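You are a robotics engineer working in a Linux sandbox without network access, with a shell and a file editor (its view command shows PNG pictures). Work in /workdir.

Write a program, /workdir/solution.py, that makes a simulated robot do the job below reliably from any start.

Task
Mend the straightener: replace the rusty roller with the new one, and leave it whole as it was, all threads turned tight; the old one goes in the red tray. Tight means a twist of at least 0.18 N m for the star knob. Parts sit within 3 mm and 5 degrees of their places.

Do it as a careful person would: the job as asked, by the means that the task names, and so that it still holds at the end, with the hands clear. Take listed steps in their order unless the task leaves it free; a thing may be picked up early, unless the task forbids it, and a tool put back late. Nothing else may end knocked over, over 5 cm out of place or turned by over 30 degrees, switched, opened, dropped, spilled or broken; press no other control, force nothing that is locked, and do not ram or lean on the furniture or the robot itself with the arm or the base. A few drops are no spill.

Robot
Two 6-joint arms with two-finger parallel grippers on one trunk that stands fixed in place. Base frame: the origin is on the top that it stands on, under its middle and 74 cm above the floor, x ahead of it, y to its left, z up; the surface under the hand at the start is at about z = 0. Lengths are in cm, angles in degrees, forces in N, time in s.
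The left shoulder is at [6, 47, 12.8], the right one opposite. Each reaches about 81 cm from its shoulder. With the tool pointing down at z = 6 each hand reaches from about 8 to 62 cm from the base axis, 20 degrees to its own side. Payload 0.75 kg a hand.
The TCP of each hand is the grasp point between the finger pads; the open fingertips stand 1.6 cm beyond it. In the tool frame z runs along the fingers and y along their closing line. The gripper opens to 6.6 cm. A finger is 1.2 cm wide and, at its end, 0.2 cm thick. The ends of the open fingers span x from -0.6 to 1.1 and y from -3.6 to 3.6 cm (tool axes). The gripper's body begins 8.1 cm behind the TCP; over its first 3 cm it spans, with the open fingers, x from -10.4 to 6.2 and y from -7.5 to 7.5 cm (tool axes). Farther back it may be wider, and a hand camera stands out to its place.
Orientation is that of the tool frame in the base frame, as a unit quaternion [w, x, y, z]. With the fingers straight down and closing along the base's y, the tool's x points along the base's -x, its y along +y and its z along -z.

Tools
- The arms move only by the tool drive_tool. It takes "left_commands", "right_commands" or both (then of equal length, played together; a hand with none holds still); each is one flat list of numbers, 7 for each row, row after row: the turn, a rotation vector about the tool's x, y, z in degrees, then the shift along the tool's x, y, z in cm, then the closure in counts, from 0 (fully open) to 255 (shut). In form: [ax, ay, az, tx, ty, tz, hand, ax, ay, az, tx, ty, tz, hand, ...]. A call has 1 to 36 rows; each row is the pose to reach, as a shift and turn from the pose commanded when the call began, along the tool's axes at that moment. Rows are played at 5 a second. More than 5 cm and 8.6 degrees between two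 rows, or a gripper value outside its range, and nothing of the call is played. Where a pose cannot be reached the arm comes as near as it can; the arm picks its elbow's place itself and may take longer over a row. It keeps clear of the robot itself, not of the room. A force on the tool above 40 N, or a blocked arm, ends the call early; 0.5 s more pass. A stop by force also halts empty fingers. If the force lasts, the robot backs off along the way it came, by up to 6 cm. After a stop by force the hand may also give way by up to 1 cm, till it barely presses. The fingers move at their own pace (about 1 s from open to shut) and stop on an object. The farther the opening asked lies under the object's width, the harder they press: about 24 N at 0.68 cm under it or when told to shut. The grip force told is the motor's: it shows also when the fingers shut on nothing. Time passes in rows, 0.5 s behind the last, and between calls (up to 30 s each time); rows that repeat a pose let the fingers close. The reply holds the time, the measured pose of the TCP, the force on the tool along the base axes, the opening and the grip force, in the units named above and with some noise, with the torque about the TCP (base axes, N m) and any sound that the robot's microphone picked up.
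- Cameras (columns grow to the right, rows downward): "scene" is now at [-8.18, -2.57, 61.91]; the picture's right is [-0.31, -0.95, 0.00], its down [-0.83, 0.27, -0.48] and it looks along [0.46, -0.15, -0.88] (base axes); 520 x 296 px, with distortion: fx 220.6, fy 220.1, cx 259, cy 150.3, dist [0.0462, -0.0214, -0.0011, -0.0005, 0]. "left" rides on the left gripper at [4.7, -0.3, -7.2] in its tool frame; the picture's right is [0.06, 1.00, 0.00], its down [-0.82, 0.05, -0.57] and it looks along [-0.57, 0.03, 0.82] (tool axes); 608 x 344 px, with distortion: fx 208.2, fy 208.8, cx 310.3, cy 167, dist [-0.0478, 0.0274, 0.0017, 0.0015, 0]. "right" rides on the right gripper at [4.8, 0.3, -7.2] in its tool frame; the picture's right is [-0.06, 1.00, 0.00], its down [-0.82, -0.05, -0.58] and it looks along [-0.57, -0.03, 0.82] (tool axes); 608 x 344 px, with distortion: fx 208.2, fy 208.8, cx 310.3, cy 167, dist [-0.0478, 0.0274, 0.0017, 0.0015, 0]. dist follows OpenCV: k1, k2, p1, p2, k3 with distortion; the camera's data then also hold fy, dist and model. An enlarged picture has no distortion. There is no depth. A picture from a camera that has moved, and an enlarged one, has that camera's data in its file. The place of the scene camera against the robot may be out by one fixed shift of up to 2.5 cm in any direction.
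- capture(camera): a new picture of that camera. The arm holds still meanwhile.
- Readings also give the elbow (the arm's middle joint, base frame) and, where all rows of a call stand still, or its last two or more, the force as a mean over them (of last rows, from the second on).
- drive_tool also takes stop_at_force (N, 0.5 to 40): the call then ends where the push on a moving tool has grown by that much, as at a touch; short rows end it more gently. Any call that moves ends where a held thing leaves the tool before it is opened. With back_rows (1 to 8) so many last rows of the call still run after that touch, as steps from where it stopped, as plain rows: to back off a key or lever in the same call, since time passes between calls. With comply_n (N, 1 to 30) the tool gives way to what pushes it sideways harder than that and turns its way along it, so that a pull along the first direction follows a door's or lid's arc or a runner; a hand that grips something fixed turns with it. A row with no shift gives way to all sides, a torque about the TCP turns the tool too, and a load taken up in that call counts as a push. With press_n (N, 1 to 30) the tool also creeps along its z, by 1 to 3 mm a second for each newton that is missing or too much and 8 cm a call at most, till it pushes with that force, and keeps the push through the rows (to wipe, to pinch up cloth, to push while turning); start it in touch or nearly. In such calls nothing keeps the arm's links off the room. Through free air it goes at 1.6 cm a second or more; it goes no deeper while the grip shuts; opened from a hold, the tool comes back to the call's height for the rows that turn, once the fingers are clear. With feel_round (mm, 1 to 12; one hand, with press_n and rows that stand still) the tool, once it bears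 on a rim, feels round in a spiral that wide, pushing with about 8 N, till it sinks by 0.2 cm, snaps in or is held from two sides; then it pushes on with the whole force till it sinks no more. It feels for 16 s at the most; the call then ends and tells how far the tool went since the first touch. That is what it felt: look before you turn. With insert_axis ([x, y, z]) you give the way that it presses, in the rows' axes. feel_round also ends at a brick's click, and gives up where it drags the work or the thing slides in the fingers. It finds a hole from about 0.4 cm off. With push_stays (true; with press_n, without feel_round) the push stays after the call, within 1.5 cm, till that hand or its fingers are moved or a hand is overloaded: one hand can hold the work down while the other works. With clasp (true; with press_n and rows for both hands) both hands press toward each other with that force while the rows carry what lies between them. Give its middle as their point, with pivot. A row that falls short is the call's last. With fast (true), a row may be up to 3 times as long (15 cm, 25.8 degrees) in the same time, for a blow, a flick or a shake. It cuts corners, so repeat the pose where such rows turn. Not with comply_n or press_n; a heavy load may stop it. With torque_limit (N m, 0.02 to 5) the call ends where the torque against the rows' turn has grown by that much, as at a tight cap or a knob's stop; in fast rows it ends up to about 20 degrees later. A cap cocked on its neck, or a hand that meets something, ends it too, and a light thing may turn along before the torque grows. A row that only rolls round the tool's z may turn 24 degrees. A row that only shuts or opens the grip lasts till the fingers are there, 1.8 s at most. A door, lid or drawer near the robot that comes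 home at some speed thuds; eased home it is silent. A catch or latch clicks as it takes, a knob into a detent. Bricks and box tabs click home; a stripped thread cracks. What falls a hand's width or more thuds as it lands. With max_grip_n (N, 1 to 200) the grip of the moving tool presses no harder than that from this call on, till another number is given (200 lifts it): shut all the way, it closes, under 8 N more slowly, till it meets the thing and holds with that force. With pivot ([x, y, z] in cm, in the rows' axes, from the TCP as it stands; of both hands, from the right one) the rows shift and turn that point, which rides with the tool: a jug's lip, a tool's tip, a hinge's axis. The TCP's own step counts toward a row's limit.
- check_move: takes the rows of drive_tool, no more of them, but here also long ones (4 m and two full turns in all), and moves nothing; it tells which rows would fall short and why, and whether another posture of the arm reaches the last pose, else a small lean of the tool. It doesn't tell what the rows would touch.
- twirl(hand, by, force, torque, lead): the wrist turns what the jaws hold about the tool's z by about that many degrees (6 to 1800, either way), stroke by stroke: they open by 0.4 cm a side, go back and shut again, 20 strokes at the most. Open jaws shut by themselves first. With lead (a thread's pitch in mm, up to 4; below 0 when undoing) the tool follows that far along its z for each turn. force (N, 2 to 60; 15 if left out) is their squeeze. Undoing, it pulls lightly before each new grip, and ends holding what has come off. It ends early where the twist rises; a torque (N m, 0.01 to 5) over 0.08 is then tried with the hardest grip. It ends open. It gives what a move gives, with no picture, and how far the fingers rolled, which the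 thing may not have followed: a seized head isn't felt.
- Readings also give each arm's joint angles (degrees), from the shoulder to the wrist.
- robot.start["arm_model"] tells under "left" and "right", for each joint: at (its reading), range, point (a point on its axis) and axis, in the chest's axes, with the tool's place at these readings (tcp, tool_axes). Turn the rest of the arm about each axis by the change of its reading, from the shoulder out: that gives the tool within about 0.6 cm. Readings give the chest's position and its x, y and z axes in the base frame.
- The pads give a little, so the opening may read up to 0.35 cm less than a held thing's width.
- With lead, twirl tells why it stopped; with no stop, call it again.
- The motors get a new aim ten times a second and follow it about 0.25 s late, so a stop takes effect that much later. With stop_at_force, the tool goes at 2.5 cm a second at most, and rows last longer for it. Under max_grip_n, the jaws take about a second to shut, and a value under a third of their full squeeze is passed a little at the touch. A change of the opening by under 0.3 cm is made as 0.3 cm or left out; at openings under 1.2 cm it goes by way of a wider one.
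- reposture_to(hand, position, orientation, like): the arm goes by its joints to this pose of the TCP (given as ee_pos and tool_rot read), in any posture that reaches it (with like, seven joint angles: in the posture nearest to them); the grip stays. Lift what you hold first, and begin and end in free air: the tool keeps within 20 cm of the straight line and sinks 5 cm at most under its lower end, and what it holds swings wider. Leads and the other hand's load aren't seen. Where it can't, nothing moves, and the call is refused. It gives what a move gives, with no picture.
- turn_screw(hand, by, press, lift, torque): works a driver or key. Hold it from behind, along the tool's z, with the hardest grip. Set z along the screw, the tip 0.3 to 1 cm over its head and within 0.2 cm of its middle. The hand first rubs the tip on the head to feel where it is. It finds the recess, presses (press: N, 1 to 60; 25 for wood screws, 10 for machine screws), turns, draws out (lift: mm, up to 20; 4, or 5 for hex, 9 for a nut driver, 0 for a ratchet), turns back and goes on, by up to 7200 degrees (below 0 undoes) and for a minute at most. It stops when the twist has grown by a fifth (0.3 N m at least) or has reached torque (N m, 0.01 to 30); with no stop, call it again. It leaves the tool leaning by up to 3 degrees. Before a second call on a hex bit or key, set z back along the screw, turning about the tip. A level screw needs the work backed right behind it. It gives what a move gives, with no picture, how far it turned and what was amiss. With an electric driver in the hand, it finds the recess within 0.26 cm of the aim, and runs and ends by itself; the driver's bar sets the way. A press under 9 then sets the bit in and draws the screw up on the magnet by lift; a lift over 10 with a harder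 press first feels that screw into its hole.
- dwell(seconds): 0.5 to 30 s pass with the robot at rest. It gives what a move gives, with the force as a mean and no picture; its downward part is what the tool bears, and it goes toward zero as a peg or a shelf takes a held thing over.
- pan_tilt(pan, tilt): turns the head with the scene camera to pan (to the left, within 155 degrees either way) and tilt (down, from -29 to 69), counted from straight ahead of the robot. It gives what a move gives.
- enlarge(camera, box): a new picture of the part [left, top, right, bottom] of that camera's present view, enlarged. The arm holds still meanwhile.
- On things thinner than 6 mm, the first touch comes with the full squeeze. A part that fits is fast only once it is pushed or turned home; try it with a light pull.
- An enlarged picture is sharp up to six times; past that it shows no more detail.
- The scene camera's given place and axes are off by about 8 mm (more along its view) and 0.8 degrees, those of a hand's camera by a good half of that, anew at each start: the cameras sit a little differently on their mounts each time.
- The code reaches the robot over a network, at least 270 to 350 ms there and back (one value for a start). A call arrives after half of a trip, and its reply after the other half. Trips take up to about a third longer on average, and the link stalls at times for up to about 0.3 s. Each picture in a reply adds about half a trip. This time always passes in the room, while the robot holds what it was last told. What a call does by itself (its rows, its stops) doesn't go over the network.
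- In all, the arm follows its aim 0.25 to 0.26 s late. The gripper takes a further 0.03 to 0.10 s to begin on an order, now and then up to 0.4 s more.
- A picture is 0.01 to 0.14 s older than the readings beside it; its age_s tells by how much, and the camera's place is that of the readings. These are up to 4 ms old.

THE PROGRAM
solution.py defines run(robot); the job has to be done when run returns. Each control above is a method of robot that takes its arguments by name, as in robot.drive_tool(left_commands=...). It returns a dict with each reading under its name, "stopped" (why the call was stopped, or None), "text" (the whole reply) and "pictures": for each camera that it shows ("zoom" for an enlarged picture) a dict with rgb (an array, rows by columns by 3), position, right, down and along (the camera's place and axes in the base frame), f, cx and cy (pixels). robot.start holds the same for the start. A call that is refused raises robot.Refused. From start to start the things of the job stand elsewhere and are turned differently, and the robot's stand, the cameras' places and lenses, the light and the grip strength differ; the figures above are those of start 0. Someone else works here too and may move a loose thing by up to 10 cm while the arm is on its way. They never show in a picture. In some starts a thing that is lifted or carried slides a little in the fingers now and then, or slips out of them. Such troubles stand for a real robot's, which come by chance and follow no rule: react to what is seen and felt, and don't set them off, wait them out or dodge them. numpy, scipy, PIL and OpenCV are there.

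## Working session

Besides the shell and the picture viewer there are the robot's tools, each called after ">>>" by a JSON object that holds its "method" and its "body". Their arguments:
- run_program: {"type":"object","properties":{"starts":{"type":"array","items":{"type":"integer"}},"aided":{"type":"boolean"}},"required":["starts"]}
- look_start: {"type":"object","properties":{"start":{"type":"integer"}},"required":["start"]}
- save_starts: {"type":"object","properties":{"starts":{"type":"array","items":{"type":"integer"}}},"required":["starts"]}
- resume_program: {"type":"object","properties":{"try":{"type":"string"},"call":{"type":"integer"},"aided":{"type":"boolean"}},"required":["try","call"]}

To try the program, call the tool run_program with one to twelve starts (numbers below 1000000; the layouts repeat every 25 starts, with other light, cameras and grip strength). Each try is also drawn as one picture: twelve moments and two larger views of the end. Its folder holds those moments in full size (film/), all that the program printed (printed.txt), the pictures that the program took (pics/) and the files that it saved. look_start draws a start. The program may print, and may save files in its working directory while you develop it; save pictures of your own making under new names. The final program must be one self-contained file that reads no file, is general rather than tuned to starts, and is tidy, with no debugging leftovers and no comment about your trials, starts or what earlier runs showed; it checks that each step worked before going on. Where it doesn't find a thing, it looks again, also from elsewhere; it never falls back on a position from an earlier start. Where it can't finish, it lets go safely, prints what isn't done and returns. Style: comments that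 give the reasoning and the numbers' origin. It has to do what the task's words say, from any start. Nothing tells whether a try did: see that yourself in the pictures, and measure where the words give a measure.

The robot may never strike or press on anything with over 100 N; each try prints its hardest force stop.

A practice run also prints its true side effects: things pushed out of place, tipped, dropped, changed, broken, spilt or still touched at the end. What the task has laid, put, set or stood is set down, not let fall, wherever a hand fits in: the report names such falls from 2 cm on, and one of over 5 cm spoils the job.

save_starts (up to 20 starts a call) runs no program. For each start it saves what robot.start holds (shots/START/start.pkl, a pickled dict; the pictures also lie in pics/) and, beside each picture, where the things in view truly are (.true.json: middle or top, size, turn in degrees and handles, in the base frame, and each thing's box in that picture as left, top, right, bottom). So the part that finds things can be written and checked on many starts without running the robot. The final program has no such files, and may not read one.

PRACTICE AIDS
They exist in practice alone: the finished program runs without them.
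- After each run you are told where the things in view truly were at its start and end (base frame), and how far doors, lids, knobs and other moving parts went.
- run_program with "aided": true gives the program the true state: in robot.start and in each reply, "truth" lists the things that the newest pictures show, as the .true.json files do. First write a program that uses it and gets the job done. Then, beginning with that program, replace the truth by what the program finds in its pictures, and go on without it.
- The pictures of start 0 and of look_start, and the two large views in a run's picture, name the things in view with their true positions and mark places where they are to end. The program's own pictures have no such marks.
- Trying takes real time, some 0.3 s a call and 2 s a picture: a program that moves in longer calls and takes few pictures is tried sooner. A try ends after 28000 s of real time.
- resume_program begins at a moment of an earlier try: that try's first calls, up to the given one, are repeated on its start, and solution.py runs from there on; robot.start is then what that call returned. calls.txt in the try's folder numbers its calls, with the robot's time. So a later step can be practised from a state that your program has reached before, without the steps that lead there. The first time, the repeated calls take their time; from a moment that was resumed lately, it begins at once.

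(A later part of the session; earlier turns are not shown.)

```bash
cd /workdir; ls; ls -la --time-style=full-iso runs | tail -20; wc -l src/*.py; cat build.sh devhead.py dev.py
```

```text
__pycache__
build.sh
dev.py
devhead.py
e.py
explib.py
layouts.txt
pics
runs
sheet.py
shots
solution.py
src
start0
tmp
total 44
drwxr-xr-x 11 agent agent 4096 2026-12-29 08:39:40.306988905 +0000 .
drwxr-xr-x  9 agent agent 4096 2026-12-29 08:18:53.918943351 +0000 ..
drwxr-xr-x  3 agent agent 4096 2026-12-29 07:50:33.162881190 +0000 002_start1
drwxr-xr-x  4 agent agent 4096 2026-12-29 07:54:10.686889140 +0000 004_start0
drwxr-xr-x  4 agent agent 4096 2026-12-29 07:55:32.362892125 +0000 005_start0
drwxr-xr-x  4 agent agent 4096 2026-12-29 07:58:36.662898861 +0000 006_start0
drwxr-xr-x  4 agent agent 4096 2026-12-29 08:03:51.866910382 +0000 007_start0
drwxr-xr-x  4 agent agent 4096 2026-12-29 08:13:41.614931937 +0000 008_start1
drwxr-xr-x  4 agent agent 4096 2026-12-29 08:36:32.918982057 +0000 009_start1
drwxr-xr-x  4 agent agent 4096 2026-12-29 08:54:46.603022030 +0000 010_start1
drwxr-xr-x  4 agent agent 4096 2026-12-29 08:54:19.147021026 +0000 010_start4
   79 src/a_geom.py
  181 src/b_fit.py
  120 src/c_models.py
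  226 src/d_arm.py
   19 src/k0.py
   47 src/v0.py
   99 src/v1.py
  771 total
#!/bin/bash
# build.sh [experiment file]
cd /workdir
if [ -n "$1" ]; then cat src/[a-j]_*.py devhead.py $1 > solution.py; else cat src/[a-z]_*.py > solution.py; fi
python3 -m py_compile solution.py
import pickle as _pk
np.set_printoptions(precision=2,suppress=True,linewidth=170)
_LOG=[]
_call=Link.call
def _logged(self,name,**k):
    o=_call(self,name,**k);_LOG.append((name,k,o));return o
Link.call=_logged
def _dump(robot): _pk.dump((robot.start,_LOG),open('log.pkl','wb'))
def extra(o): return [l for l in o['text'].split('\n') if not l.startswith(('left','right','chest','head','time'))]
def tru(o,name): return [(t.get('centre'),t['yaw'],t.get('tilt')) for t in o.get('truth',[]) if t['name']==name]
import sys,pickle,json,glob,os
sys.path.insert(0,'/workdir')
for _f in sorted(glob.glob('/workdir/src/[a-j]_*.py')): exec(compile(open(_f).read(),_f,'exec'))
np.set_printoptions(precision=2,suppress=True,linewidth=170)
def save(f,im): cv2.imwrite(f,np.ascontiguousarray(im[...,::-1]))
def shot(s): return pickle.load(open(f'/workdir/shots/{s}/start.pkl','rb'))
def truth(s):
    d={}
    for x in json.load(open(f'/workdir/shots/{s}/pics/000_scene.true.json'))['things']: d.setdefault(x['name'],x)
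    return d
def rd_tool(o,h):
    q=o[h+'_tool_rot'];return pose(o[h+'_ee_pos'],Rotation.from_quat([*q[1:],q[0]]).as_matrix())
def overlay(v,model,frame,covers=(),sc=1,im=None,shade=False):
    if im is None: im=cv2.resize(v.rgb,None,fx=sc,fy=sc,interpolation=cv2.INTER_CUBIC)
    if shade:
        yy,xx=np.mgrid[0:v.size[1]:6,0:v.size[0]:6];u=np.c_[xx.ravel(),yy.ravel()].astype(float);X=rays(v,u)*30
        for m,f in covers:
            for a in u[m.hides(f,X)]: cv2.circle(im,(int(a[0]*sc),int(a[1]*sc)),0,(0,128,255),-1)
    for view,pts,ac,hits,found,span in match_edges([v],model,frame,.2,covers):
        u=v.project(carry(frame,pts));e=np.abs(((u-hits)*ac).sum(1))
        for a,o,ee in zip(u,found,e): cv2.circle(im,tuple(np.round((a+.5)*sc-.5).astype(int).tolist()),1 if sc>1 or v.focal[0]>400 else 0,(0,255,0) if o and ee<1 else (255,0,0),-1)
    return im
def rays(v,u):
    K=np.array([[v.focal[0],0,v.centre[0]],[0,v.focal[1],v.centre[1]],[0,0,1]])
    n=cv2.undistortPoints(np.asarray(u,float).reshape(-1,1,2),K,v.dist).reshape(-1,2);return np.c_[n,np.ones(len(n))]
def rect(v,C,z,x0,x1,y0,y1,ppc=50,grid=1):
    ys=y1-np.arange(int(round((y1-y0)*ppc)))/ppc;xs=x1-np.arange(int(round((x1-x0)*ppc)))/ppc
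    Y,X=np.meshgrid(ys,xs);im=v.sample(v.rgb,v.project(carry(C,np.stack([X,Y,0*X+z],-1))))
    if grid:
        o=im.copy()
        for x in np.arange(np.ceil(x0),x1,grid): r=int(round((x1-x)*ppc));cv2.line(o,(0,r),(im.shape[1],r),(0,255,255),1);cv2.putText(im,f'{x:g}',(0,r-2),0,.35,(255,0,255))
        for y in np.arange(np.ceil(y0),y1,grid): c=int(round((y1-y)*ppc));cv2.line(o,(c,0),(c,im.shape[0]),(0,255,255),1);cv2.putText(im,f'{y:g}',(c+2,10),0,.35,(255,0,255))
        im=cv2.addWeighted(im,.75,o,.25,0)
    return im
def tile(ims,cols):
    h=max(i.shape[0] for i in ims);w=max(i.shape[1] for i in ims);W=np.zeros((h*((len(ims)+cols-1)//cols),w*cols,3),np.uint8)
    for k,i in enumerate(ims): W[(k//cols)*h:(k//cols)*h+i.shape[0],(k%cols)*w:(k%cols)*w+i.shape[1]]=i
    return W
def pic(path):
    d=json.load(open(path[:-4]+'.json'));d['rgb']=cv2.imread(path)[...,::-1].copy();return View(d)
```

```bash
cd /workdir; cat src/a_geom.py src/b_fit.py
```

```text
from collections import namedtuple

import cv2
import numpy as np
from scipy.spatial import ConvexHull
from scipy.spatial.transform import Rotation


class Trouble(Exception):
    """A step did not work, and trying it again has not helped."""


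# ---------------------------------------------------------------- geometry
# Poses are 4 x 4 matrices; lengths are in cm and angles in degrees.

UP = np.array([0.0, 0.0, 1.0])


def rot(vector):
    return Rotation.from_rotvec(vector, degrees=True).as_matrix()


def rot_vector(matrix):
    return Rotation.from_matrix(matrix).as_rotvec(degrees=True)


def rot_z(angle):
    return rot([0, 0, angle])


def pose(at=(0, 0, 0), turn=np.eye(3)):
    result = np.eye(4)
    result[:3, :3], result[:3, 3] = turn, at
    return result


def inverse(frame):
    return pose(-frame[:3, :3].T @ frame[:3, 3], frame[:3, :3].T)


def carry(frame, points):
    return np.asarray(points, float) @ frame[:3, :3].T + frame[:3, 3]


def shifted(frame, by):
    return pose(frame[:3, 3] + by, frame[:3, :3])


def nearest_rotation(axes):
    """The rotation whose columns are these (rounded) axes."""
    return Rotation.from_matrix(np.array(axes, float).T).as_matrix()


def wrap(angle, period=360):
    return (angle + period / 2) % period - period / 2


def bearing(vector):
    return np.degrees(np.arctan2(vector[1], vector[0]))


def length(vector):
    return float(np.linalg.norm(vector))


def lean(frame):
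    """Angle between a frame's z axis and the vertical."""
    return np.degrees(np.arccos(np.clip(frame[2, 2], -1, 1)))


def pointing_down(at, heading):
    """Tool pose with the fingers straight down and the hand camera looking toward heading."""
    return pose(at, rot_z(heading) @ np.diag([-1.0, 1.0, -1.0]))


def heading_of(tool):
    return bearing(tool[:3, 1]) - 90


# ---------------------------------------------------------------- pictures and edge fitting
# Every thing is found by laying a model of its edges on the picture and moving the model
# until its edges lie on the picture's.

class View:
    """One picture with its lens, the place given for its camera, and the channels to search."""

    def __init__(self, picture):
        self.rgb = picture["rgb"]
        self.size = np.array(self.rgb.shape[1::-1])
        self.focal = np.array([picture["f"], picture.get("fy", picture["f"])])
        self.centre = np.array([picture["cx"], picture["cy"]])
        self.dist = np.array(picture.get("dist", [0] * 5), float)
        self.given = pose(picture["position"],
                          nearest_rotation([picture["right"], picture["down"], picture["along"]]))
        smooth = cv2.GaussianBlur(self.rgb.astype(np.float32) / 255, (0, 0), 0.7)
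        red, green, blue = cv2.split(smooth)
        light = 0.3 * red + 0.59 * green + 0.11 * blue
        # The cameras blur colour more than brightness, so colour is scaled by an equally
        # blurred brightness; that keeps its edges in place.
        level = cv2.GaussianBlur(light, (0, 0), 1.0) + 0.04
        self.channels = {"light": light, "green": 1.3 * (green - red) / level,
                         "yellow": (green - blue) / level, "warm": 0.7 * (red - blue) / level}

    def project(self, points):
        """Pixels of points in the camera's frame."""
        flat = points[..., :2] / np.maximum(points[..., 2:], 0.3)
        x, y = flat[..., 0], flat[..., 1]
        r2 = np.minimum(x * x + y * y, 4)
        k1, k2, p1, p2, k3 = self.dist
        gain = 1 + r2 * (k1 + r2 * (k2 + r2 * k3))
        return self.centre + self.focal * np.stack(
            [x * gain + 2 * p1 * x * y + p2 * (r2 + 2 * x * x),
             y * gain + p1 * (r2 + 2 * y * y) + 2 * p2 * x * y], -1)

    def contains(self, points, margin=3):
        pixels = self.project(points)
        return (points[..., 2] > 1) & ((pixels > margin) & (pixels < self.size - 1 - margin)).all(-1)

    def sample(self, image, pixels):
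        pixels = pixels.astype(np.float32)
        return cv2.remap(image, pixels[..., 0], pixels[..., 1], cv2.INTER_CUBIC,
                         borderMode=cv2.BORDER_REPLICATE)


class Solid:
    """A convex body that hides what lies behind it."""

    def __init__(self, corners, margin=0.0):
        self.faces = np.unique(ConvexHull(corners).equations.round(5), axis=0)
        self.faces[:, 3] -= margin

    def hides(self, frame, points):
        """Which points (camera frame) are hidden when the body stands at frame."""
        local = inverse(frame)
        start = carry(local, points)
        depth = start @ self.faces[:, :3].T + self.faces[:, 3]
        rate = (local[:3, 3] - start) @ self.faces[:, :3].T
        with np.errstate(all="ignore"):
            cut = -depth / rate
        return np.where(rate > 0, cut, 1).min(1) - np.where(rate < 0, cut, 0).max(1) > 0.004


def prism(outline, foot, top):
    return Solid([(x, y, z) for x, y in outline for z in (foot, top)])


# An edge runs along a level outline (places and outward normals). Its profile lists the body's
# corners there as (outward offset, height); the one on the skyline is the edge that shows.
# sign is +1 where the channel is higher inside the outline, -1 where it is higher outside,
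# and 0 where that depends on the background. An edge is not hidden by the solid of its owner.
Edge = namedtuple("Edge", "places normals profile channel sign owner")


class Model:
    """The edges of a thing, and the solids of which it is made, in its own frame."""

    def __init__(self, edges, solids):
        self.edges, self.solids = edges, solids

    def hides(self, frame, points, skip=None):
        hidden = np.zeros(len(points), bool)
        for name, solid in self.solids:
            if name != skip:
                hidden |= solid.hides(frame, points)
        return hidden

    def marks(self, frame):
        """For each edge: its visible points with their tangents and normals, channel and sign."""
        eye = inverse(frame)[:3, 3]
        for edge in self.edges:
            profile = np.array(edge.profile, float)
            ahead = ((eye[:2] - edge.places) * edge.normals).sum(1)[:, None]
            spread = (profile[:, 0] - ahead) / np.maximum(eye[2] - profile[:, 1], 0.1)
            corner = profile[spread.argmax(1)]
            points = np.c_[edge.places + edge.normals * corner[:, :1], corner[:, 1]]
            shown = ~self.hides(frame, carry(frame, points), edge.owner)
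            normals = np.c_[edge.normals, np.zeros(len(points))][shown]
            yield points[shown], np.cross(UP, normals), normals, edge.channel, edge.sign


def strongest_step(view, pixels, across, channel, sign, reach):
    """Search across an edge: the pixels of the best step in the channel, and whether there is one."""
    offsets = np.arange(-reach - 1, reach + 1.01, 0.5)
    values = view.sample(view.channels[channel], pixels[:, None] + offsets[:, None] * across[:, None])
    steps = values[:, :-2] - values[:, 2:]
    steps = steps * sign if sign else np.abs(steps)
    offsets = offsets[1:-1]
    best = 1 + (steps * np.exp(-0.5 * (offsets / reach) ** 2))[:, 1:-1].argmax(1)
    before, peak, after = (steps[np.arange(len(best)), best + k] for k in (-1, 0, 1))
    vertex = 0.25 * (before - after) / np.minimum(before - 2 * peak + after, -1e-6)
    found = (peak >= np.maximum(before, after)) & (peak > 0.02)  # 0.02: above the cameras' grain
    return pixels + (offsets[best] + np.clip(vertex, -0.5, 0.5))[:, None] * across, found


def match_edges(views, model, frame, reach, covers):
    """Pair the model's visible edge points with steps in the pictures, up to reach degrees off."""
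    matches = []
    for points, tangents, normals, channel, sign in model.marks(frame):
        seen = carry(frame, points)
        free = np.ones(len(points), bool)
        for other, other_frame in covers:
            free &= ~other.hides(other_frame, seen)
        for view in views:
            use = free & view.contains(seen)
            if not use.any():
                continue
            pixels = view.project(seen[use])
            along, outward = (view.project(carry(frame, points[use] + 0.01 * way[use])) - pixels
                              for way in (tangents, normals))
            across = along[:, ::-1] * [1, -1] / np.linalg.norm(along, axis=1)[:, None]
            across *= np.where((across * outward).sum(1) < 0, -1, 1)[:, None]
            span = max(2.5, np.radians(reach) * view.focal[0])
            hits, found = strongest_step(view, pixels, across, channel, sign, span)
            matches.append((view, points[use], across, hits, found, span))
    return matches


# frame: the thing in the camera's frame. count and share: edge points that lie on an edge of the
# picture. doubt: standard deviations of the three turns and three shifts.
Fit = namedtuple("Fit", "frame count share doubt")


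def fit_model(views, model, guess, reach, freedom, pivot=(0, 0, 0), covers=()):
    """Move a model from guess (camera frame) onto the pictures, which share one camera place.

    reach is how far off the edges may be at first, in degrees of view. freedom gives the expected
    errors of the guess: turns about the pivot and shifts, along the model's axes. covers lists
    (model, frame) of things that may stand in front.
    """
    freedom = np.array(freedom, float)
    pivot = np.array(pivot, float)
    change = np.zeros(6)

    def moved(by):
        return guess @ pose(pivot + by[3:], rot(by[:3])) @ pose(-pivot)

    def misses(by):
        frame = moved(by)
        return np.concatenate([((view.project(carry(frame, points)) - hits) * across).sum(1)
                               for view, points, across, hits, _, _ in matches])

    stages = [reach * 0.6 ** k for k in range(12) if reach * 0.6 ** k > 0.3] + [0.2, 0.2]
    for stage in stages:
        matches = match_edges(views, model, moved(change), stage, covers)
        if not matches:
            return Fit(guess, 0, 0.0, freedom)
        found = np.concatenate([match[4] for match in matches])
        scale = np.concatenate([np.full(len(match[4]), max(0.5, match[5] / 3 - 0.4)) for match in matches])
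        for _ in range(4):
            miss = misses(change)
            slopes = np.stack([misses(change + step) - miss for step in 1e-3 * np.eye(6)], 1) / 1e-3
            # Far misses belong to other things and get no say. Neighbouring points err
            # together, so five of them count as one measurement.
            weights = found / (1 + (miss / scale) ** 2) ** 2 / scale ** 2 / 5
            normal = slopes.T @ (slopes * weights[:, None]) + np.diag(freedom ** -2)
            change -= np.linalg.solve(normal, slopes.T @ (weights * miss) + change / freedom ** 2)
    good = found & (np.abs(misses(change)) < 1)
    return Fit(moved(change), int(good.sum()), good.mean(), np.sqrt(np.diag(np.linalg.inv(normal))))
```

```bash
cd /workdir; cat src/c_models.py src/d_arm.py
```

```text
# ---------------------------------------------------------------- the things
# All sizes were measured in enlarged pictures. The straightener's frame lies on the bench under
# its middle, with x toward the row of two rollers and the studs; a loose part's frame lies in the
# middle of its underside.

AXLES = [(-1.9, 0.0), (-1.9, -7.2), (-1.9, 7.2), (1.9, -3.6), (1.9, 3.6)]
STUDS = [(1.9, -12.5), (1.9, 12.5)]
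BASE_TOP, ROLLER_SEAT, COLLAR_SEAT, PLATE_SEAT, KNOB_SEAT = 2.0, 2.4, 4.4, 5.5, 6.1
AXLE_TOP, STUD_TOP = 6.05, 7.2
PLATE_OUTLINE = [(-2.9, -8.4), (0.5, -13.9), (3.1, -13.9), (3.1, 13.9), (0.5, 13.9), (-2.9, 8.4)]


def circle(centre, radius, count=None):
    count = count or max(16, int(30 * radius))
    angles = (np.arange(count) + 0.5) * 2 * np.pi / count
    normals = np.c_[np.cos(angles), np.sin(angles)]
    return centre + radius * normals, normals


def polygon(corners, step=0.3, gap=0.2):
    """Places and outward normals along an anticlockwise polygon, clear of its corners."""
    places, normals = [], []
    for start, end in zip(np.array(corners), np.roll(corners, -1, 0)):
        side = length(end - start)
        way = (end - start) / side
        for distance in np.linspace(gap, side - gap, max(2, int(side / step))):
            places.append(start + distance * way)
            normals.append((way[1], -way[0]))
    return np.array(places), np.array(normals)


def rectangle(centre, half_x, half_y):
    return np.array([(-1, -1), (1, -1), (1, 1), (-1, 1)]) * (half_x, half_y) + centre


def cylinder(centre, radius, foot, top):
    return prism(circle(centre, radius + 0.08, 14)[0], foot, top)


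def plate_model(foot=0.0, bare=True):
    """The bridge plate; bare where no knobs cover the holes for the studs."""
    top = foot + 0.6
    edges = [Edge(*polygon(PLATE_OUTLINE, 0.6), [(0, foot), (0, top)], "yellow", 1, "plate"),
             Edge(*polygon(PLATE_OUTLINE), [(0, foot), (0, top)], "light", 1, "plate"),
             Edge(*polygon(rectangle((0, 0), 0.7, 2.5), gap=0.4),
                  [(0, top), (0, top + 1.8), (-0.2, top + 2)], "light", -1, "handle")]
    edges += [Edge(*circle(axle, 0.565, 20), [(0, top)], "light", -1, "plate") for axle in AXLES]
    solids = [("plate", prism(np.array(PLATE_OUTLINE) * (1.03, 1.01), foot, top - 0.01)),
              ("handle", prism(rectangle((0, 0), 0.8, 2.6), top, top + 2))]
    return Model(edges, solids)


def straightener_model(plate, knobs, open_axle=None):
    """The straightener with or without plate and knobs; nothing is assumed to sit on open_axle."""
    edges = [Edge(*polygon(rectangle((0, 0), 5, 17)), [(0, 0), (0, 1.85), (-0.15, BASE_TOP)],
                  "green", 1, None)]
    solids = []
    for end in (-1, 1):
        solids.append(("guide", prism(rectangle((0, 15.5 * end), 1.3, 0.65), BASE_TOP, 4.8)))
        for side in (-1, 1):
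            bolt = (3.5 * side, 15.5 * end)
            edges.append(Edge(*polygon(circle(bolt, 0.7, 6)[0]), [(0, BASE_TOP), (0, 2.5)], "green", -1, None))
    for stud, knob in zip(STUDS, knobs):
        solids.append(("post", cylinder(stud, 0.9, BASE_TOP, PLATE_SEAT)))
        solids.append(("knob", cylinder(stud, 1.8, KNOB_SEAT, 8.4) if knob
                       else cylinder(stud, 0.4, PLATE_SEAT, STUD_TOP)))
    for axle in AXLES:
        solids.append((("roller", axle), cylinder(axle, 2.0, ROLLER_SEAT, COLLAR_SEAT - 0.01)))
        solids.append((("collar", axle), cylinder(axle, 0.9, COLLAR_SEAT, 5.39)))
        edges.append(Edge(*circle(axle, 0.385, 20), [(0, AXLE_TOP)], "light", 1, "plate"))
        if axle != open_axle:
            edges.append(Edge(*circle(axle, 1.24), [(0, COLLAR_SEAT)], "light", -1, ("roller", axle)))
    if plate:
        bridge = plate_model(PLATE_SEAT)
        edges, solids = edges + bridge.edges, solids + bridge.solids
    return Model(edges, solids)


def knob_model():
    angles = (np.arange(72) + 0.5) * 2 * np.pi / 72
    radius, slope = 1.665 + 0.135 * np.cos(6 * angles), -0.81 * np.sin(6 * angles)  # six lobes
    out, along = np.c_[np.cos(angles), np.sin(angles)], np.c_[-np.sin(angles), np.cos(angles)]
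    normals = (radius[:, None] * out - slope[:, None] * along) / np.hypot(radius, slope)[:, None]
    return Model([Edge(radius[:, None] * out, normals, [(0, 0.9), (0, 2.1)], "light", -1, "knob"),
                  Edge(*circle((0, 0), 0.5, 30), [(0, 2.1)], "light", -1, "knob")],
                 [("knob", cylinder((0, 0), 1.85, 0, 2.1))])


class Fingers(Model):
    """The two fingers at an opening, in the tool's frame, as triangulated from the hand cameras."""

    # Corners of one finger as (x, y beyond half the opening, z): the inner and outer corner of
    # its end on the camera's side, the far corner, and points up the two long edges that show.
    NEAR, OUTER, FAR = (0.9, 0.007, 1.6), (0.9, 0.162, 1.6), (-0.087, -0.007, 1.565)
    BACK, SPINE = (1.627, 1.747, -2.0), (-1.378, 0.356, -2.0)
    BLADE = Solid([NEAR, OUTER, FAR, (2.5, 3.7, -6.4), (2.5, 0.5, -6.4), (-3, 0.7, -6.4), (-3, 3.7, -6.4)], 0.12)
    ROOT = prism(rectangle((-1.0, 5.0), 3.5, 4.7), -9, -3.7)

    def __init__(self, opening):
        super().__init__([], [])
        self.half = np.array([0, opening / 2, 0])

    def hides(self, frame, points, skip=None):
        hidden = np.zeros(len(points), bool)
        for side in (-1, 1):
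            finger = frame @ np.diag([1.0, side, 1.0, 1.0]) @ pose(self.half)
            hidden |= self.BLADE.hides(finger, points) | self.ROOT.hides(finger, points)
        return hidden

    def marks(self, frame):
        for side in (-1, 1):
            for start, end, count, outward in ((self.OUTER, self.BACK, 25, (1, 0, 0.5)),
                                               (self.NEAR, self.FAR, 10, (0, -1, 0)),
                                               (self.FAR, self.SPINE, 25, (0, -1, 0))):
                way = np.subtract(end, start)
                points = start + np.linspace(0.08, 0.92, count)[:, None] * way + self.half
                yield (*(np.broadcast_to(v, points.shape) * (1, side, 1) for v in (points, way, outward)),
                       "light", -1)


# ---------------------------------------------------------------- the arms

class Link:
    """Passes calls to the robot and keeps the newest readings."""

    def __init__(self, robot):
        self.robot, self.readings = robot, robot.start

    def call(self, name, **arguments):
        reply = getattr(self.robot, name)(**arguments)
        if "left_ee_pos" in reply:
            self.readings = reply
        return reply


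class Chain:
    """The kinematics of one arm."""

    JOINTS = [0, 1, 3, 4, 5, 6]  # the third of the seven joints that are read does not move

    def __init__(self, start, side):
        model = start["arm_model"][side]
        chest = pose(start["chest position"], nearest_rotation(start["chest axes"]))
        self.home, self.limits, points, axes = (np.array(model[key], float)[self.JOINTS]
                                                for key in ("at", "range", "point", "axis"))
        self.points = carry(chest, points)
        self.axes = axes @ chest[:3, :3].T / np.linalg.norm(axes, axis=1)[:, None]
        self.tool = chest @ pose(model["tcp"], nearest_rotation(model["tool_axes"]))
        self.shoulder = self.points[1]

    def forward(self, angles):
        """The tool's pose, and its turn and shift for a degree of each joint."""
        frame, axes, points = np.eye(4), [], []
        for point, axis, turn in zip(self.points, self.axes, rot(self.axes * (angles - self.home)[:, None])):
            axes.append(frame[:3, :3] @ axis)
            points.append(carry(frame, point))
            frame = frame @ pose(point - turn @ point, turn)
        frame = frame @ self.tool
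        return frame, np.c_[axes, np.radians(np.cross(axes, frame[:3, 3] - np.array(points)))].T

    def solve(self, goal, angles):
        """The joint angles near the given ones that put the tool at goal, or nearest to it."""
        for _ in range(25):
            frame, slopes = self.forward(angles)
            miss = np.r_[rot_vector(goal[:3, :3] @ frame[:3, :3].T), goal[:3, 3] - frame[:3, 3]]
            step = np.linalg.solve(slopes.T @ slopes + 1e-4 * np.eye(6), slopes.T @ miss)
            angles = angles + step * min(1, 15 / max(np.abs(step).max(), 1e-9))
            if np.abs(step).max() < 0.002:
                break
        return angles


class Arm:
    """One arm with its camera. Poses are true ones: the readings, corrected by what the camera saw."""

    # Friction lets a joint's command wander this far either way before the joint follows
    # (degrees, from slow sweeps to and fro; taken a little short so that no step overshoots).
    PLAY = np.array([0.22, 0.5, 0.55, 0.08, 0.22, 0.3])
    FULL_OPENING = 6.6

    def __init__(self, link, side):
        self.link, self.side = link, side
        self.chain = Chain(link.readings, side)
        self.closure = 0
        self.wound = np.zeros(6)  # where each joint's command stands within its play
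        self.error_turn, self.error_shift = np.zeros(3), np.zeros(3)
        view = View(link.readings["pictures"][side])
        self.given_mount = inverse(self.read_tool()) @ view.given
        self.mount = self.given_mount  # the camera in the tool's frame
        self.first_view = view

    # ---- where it is

    def reading(self, name):
        return self.link.readings[f"{self.side}_{name}"]

    def read_tool(self):
        w, x, y, z = self.reading("tool_rot")
        return pose(self.reading("ee_pos"), Rotation.from_quat([x, y, z, w]).as_matrix())

    def angles(self):
        return self.chain.solve(self.read_tool(), np.array(self.reading("joint angles"))[Chain.JOINTS])

    def outward(self, at):
        """The bearing of a place from this arm's shoulder."""
        return bearing(at[:2] - self.chain.shoulder[:2])

    def corrected(self, tool, way=1):
        """A read pose made true, or with way -1 the reverse. The error stems from the joints,
        so it is kept in axes that swing round with the arm."""
        swing = rot_z(self.outward(tool[:3, 3]))
        return pose(tool[:3, 3] + way * swing @ self.error_shift,
                    rot(way * swing @ self.error_turn) @ tool[:3, :3])

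    def tool(self):
        return self.corrected(self.read_tool())

    def camera(self):
        return self.tool() @ self.mount

    def learn(self, camera):
        """Take in the true place of the camera, just measured."""
        true, read = camera @ inverse(self.mount), self.read_tool()
        swing = rot_z(self.outward(read[:3, 3]))
        self.error_turn = swing.T @ rot_vector(true[:3, :3] @ read[:3, :3].T)
        self.error_shift = swing.T @ (true[:3, 3] - read[:3, 3])

    # ---- seeing

    def look(self, box=None):
        if box is None:
            return View(self.link.call("capture", camera=self.side)["pictures"][self.side])
        return View(self.link.call("enlarge", camera=self.side, box=box)["pictures"]["zoom"])

    def look_at(self, point, radius):
        """An enlarged picture that takes in a ball around a point of the camera's frame."""
        wide = self.first_view
        half = wide.size * np.clip(radius / length(point) * wide.focal[1] / wide.size[1], 1 / 12, 0.45)
        middle = np.clip(wide.project(point), half, wide.size - half)
        return self.look([int(v) for v in (*(middle - half), *(middle + half))])

    def fingers(self):
        """The fingers as a cover for fit_model."""
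        return Fingers(self.reading("grip_width")), inverse(self.mount)

    def calibrate(self):
        """Find how the camera sits on the hand from the open fingers; it is up to 1 cm off as given."""
        model, frame = self.fingers()
        freedom = [0.5] * 6
        rough = fit_model([self.first_view], model, frame, 9, freedom)
        views = [self.look(), self.look_at(carry(rough.frame, (0, 0, 0.5)), 2.6)]
        fine = fit_model(views, model, rough.frame, 1.5, freedom)
        if fine.share > 0.6:
            self.mount = inverse(fine.frame)
        return fine.share > 0.6

    # ---- moving

    def play(self, path, **options):
        """Drive through a list of joint angles. Each command leads its joint by the joint's play,
        the way that it is going, so that the hand keeps to the path."""
        while path:
            part, path = path[:36], path[36:]
            start = before = self.angles()
            origin = inverse(self.chain.forward(start + self.wound)[0])
            wound, rows = self.wound, []
            for angles in part:
                wound = np.clip(wound + np.clip(8 * (angles - before), -1, 1) * self.PLAY * 2,
                                -self.PLAY, self.PLAY)
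                row = origin @ self.chain.forward(angles + wound)[0]
                rows += [*rot_vector(row[:3, :3]), *row[:3, 3], self.closure]
                before = angles
            reply = self.link.call("drive_tool", **{f"{self.side}_commands": [float(v) for v in rows]}, **options)
            if reply["stopped"]:
                self.wound = np.zeros(6)
                return reply["stopped"]
            self.wound = np.clip(before + wound - self.angles(), -self.PLAY, self.PLAY)
        return None

    def path_to(self, goal, start, angles, stride):
        """Joint angles along the straight line between two read poses, slowing at the end."""
        # The wrist cannot roll past its limits, so the turn about the vertical goes the way
        # that keeps the hand's heading within half a turn of the arm's.
        ahead = self.outward(start[:3, 3])
        swing = wrap(self.outward(goal[:3, 3]) - ahead)
        yaw = swing + wrap(heading_of(goal) - ahead - swing) - wrap(heading_of(start) - ahead)
        tilt = rot_vector(rot_z(-yaw) @ goal[:3, :3] @ start[:3, :3].T)
        way = goal[:3, 3] - start[:3, 3]
        count = int(np.ceil(max(length(way) / stride, (abs(yaw) + length(tilt)) / 6, 0.01)))
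        path = []
        for share in [*np.arange(1, count) / count, 1 - 0.3 / count, 1]:
            angles = self.chain.solve(pose(start[:3, 3] + share * way,
                                           rot_z(share * yaw) @ rot(share * tilt) @ start[:3, :3]), angles)
            path.append(angles)
        return path

    def move(self, *goals, stride=3.0, **options):
        """Go along straight lines through true poses; tells why it was stopped, or None."""
        start, path = self.read_tool(), [self.angles()]
        for goal in goals:
            goal = self.corrected(goal, -1)
            path += self.path_to(goal, start, path[-1], stride)
            start = goal
        return self.play(path[1:], **options)

    def miss(self, goal, point):
        """The turn to goal, and the shift that takes a point of the tool's frame there."""
        tool = self.tool()
        return np.r_[rot_vector(goal[:3, :3] @ tool[:3, :3].T), carry(goal, point) - carry(tool, point)]

    def settle(self, goal, point=(0, 0, 0), across=0.05, height=0.15, tilt=0.6, yaw=1.0, tries=10):
        """Bring a point of the tool to its place in small steps, within the given tolerances.

        Shoulder and elbow stick most, so what can be done by the other joints is left to them.
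        """
        allowed = np.array([tilt, tilt, yaw, across, across, height])
        reluctance = np.array([0.1, 1.0, 1.0, 0.1, 0.1, 0.1])
        for _ in range(tries):
            miss = self.miss(goal, point)
            if (np.abs(miss) < allowed).all():
                return True
            angles = self.angles()
            frame, slopes = self.chain.forward(angles)
            slopes[3:] += np.radians(np.cross(slopes[:3].T, frame[:3, :3] @ point)).T
            slopes /= allowed[:, None]
            step = np.linalg.solve(slopes.T @ slopes + np.diag(reluctance), slopes.T @ (miss / allowed))
            count = int(np.abs(step).max() / 1.5) + 1
            self.play([angles + step * (k + 1) / count for k in range(count)])
        return bool((np.abs(self.miss(goal, point)) < allowed).all())

    def grip(self, opening, **options):
        """Open to a width, or with 0 shut on whatever is between the fingers."""
        self.closure = round(255 * (1 - opening / self.FULL_OPENING))
        self.link.call("drive_tool", **{f"{self.side}_commands": [0, 0, 0, 0, 0, 0, self.closure]}, **options)
        return self.reading("grip_width")

    def roll(self, angle, rise=0.0, pace=22, **options):
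        """Turn the hand about its own axis, anticlockwise seen from above; pace is degrees a row."""
        count = int(np.ceil(abs(angle) / pace))
        rows = [value for k in range(1, count + 1)
                for value in (0, 0, -angle * k / count, 0, 0, -rise * k / count, self.closure)]
        reply = self.link.call("drive_tool", **{f"{self.side}_commands": [float(v) for v in rows]}, **options)
        self.wound[5] = 0
        return reply["stopped"]
```

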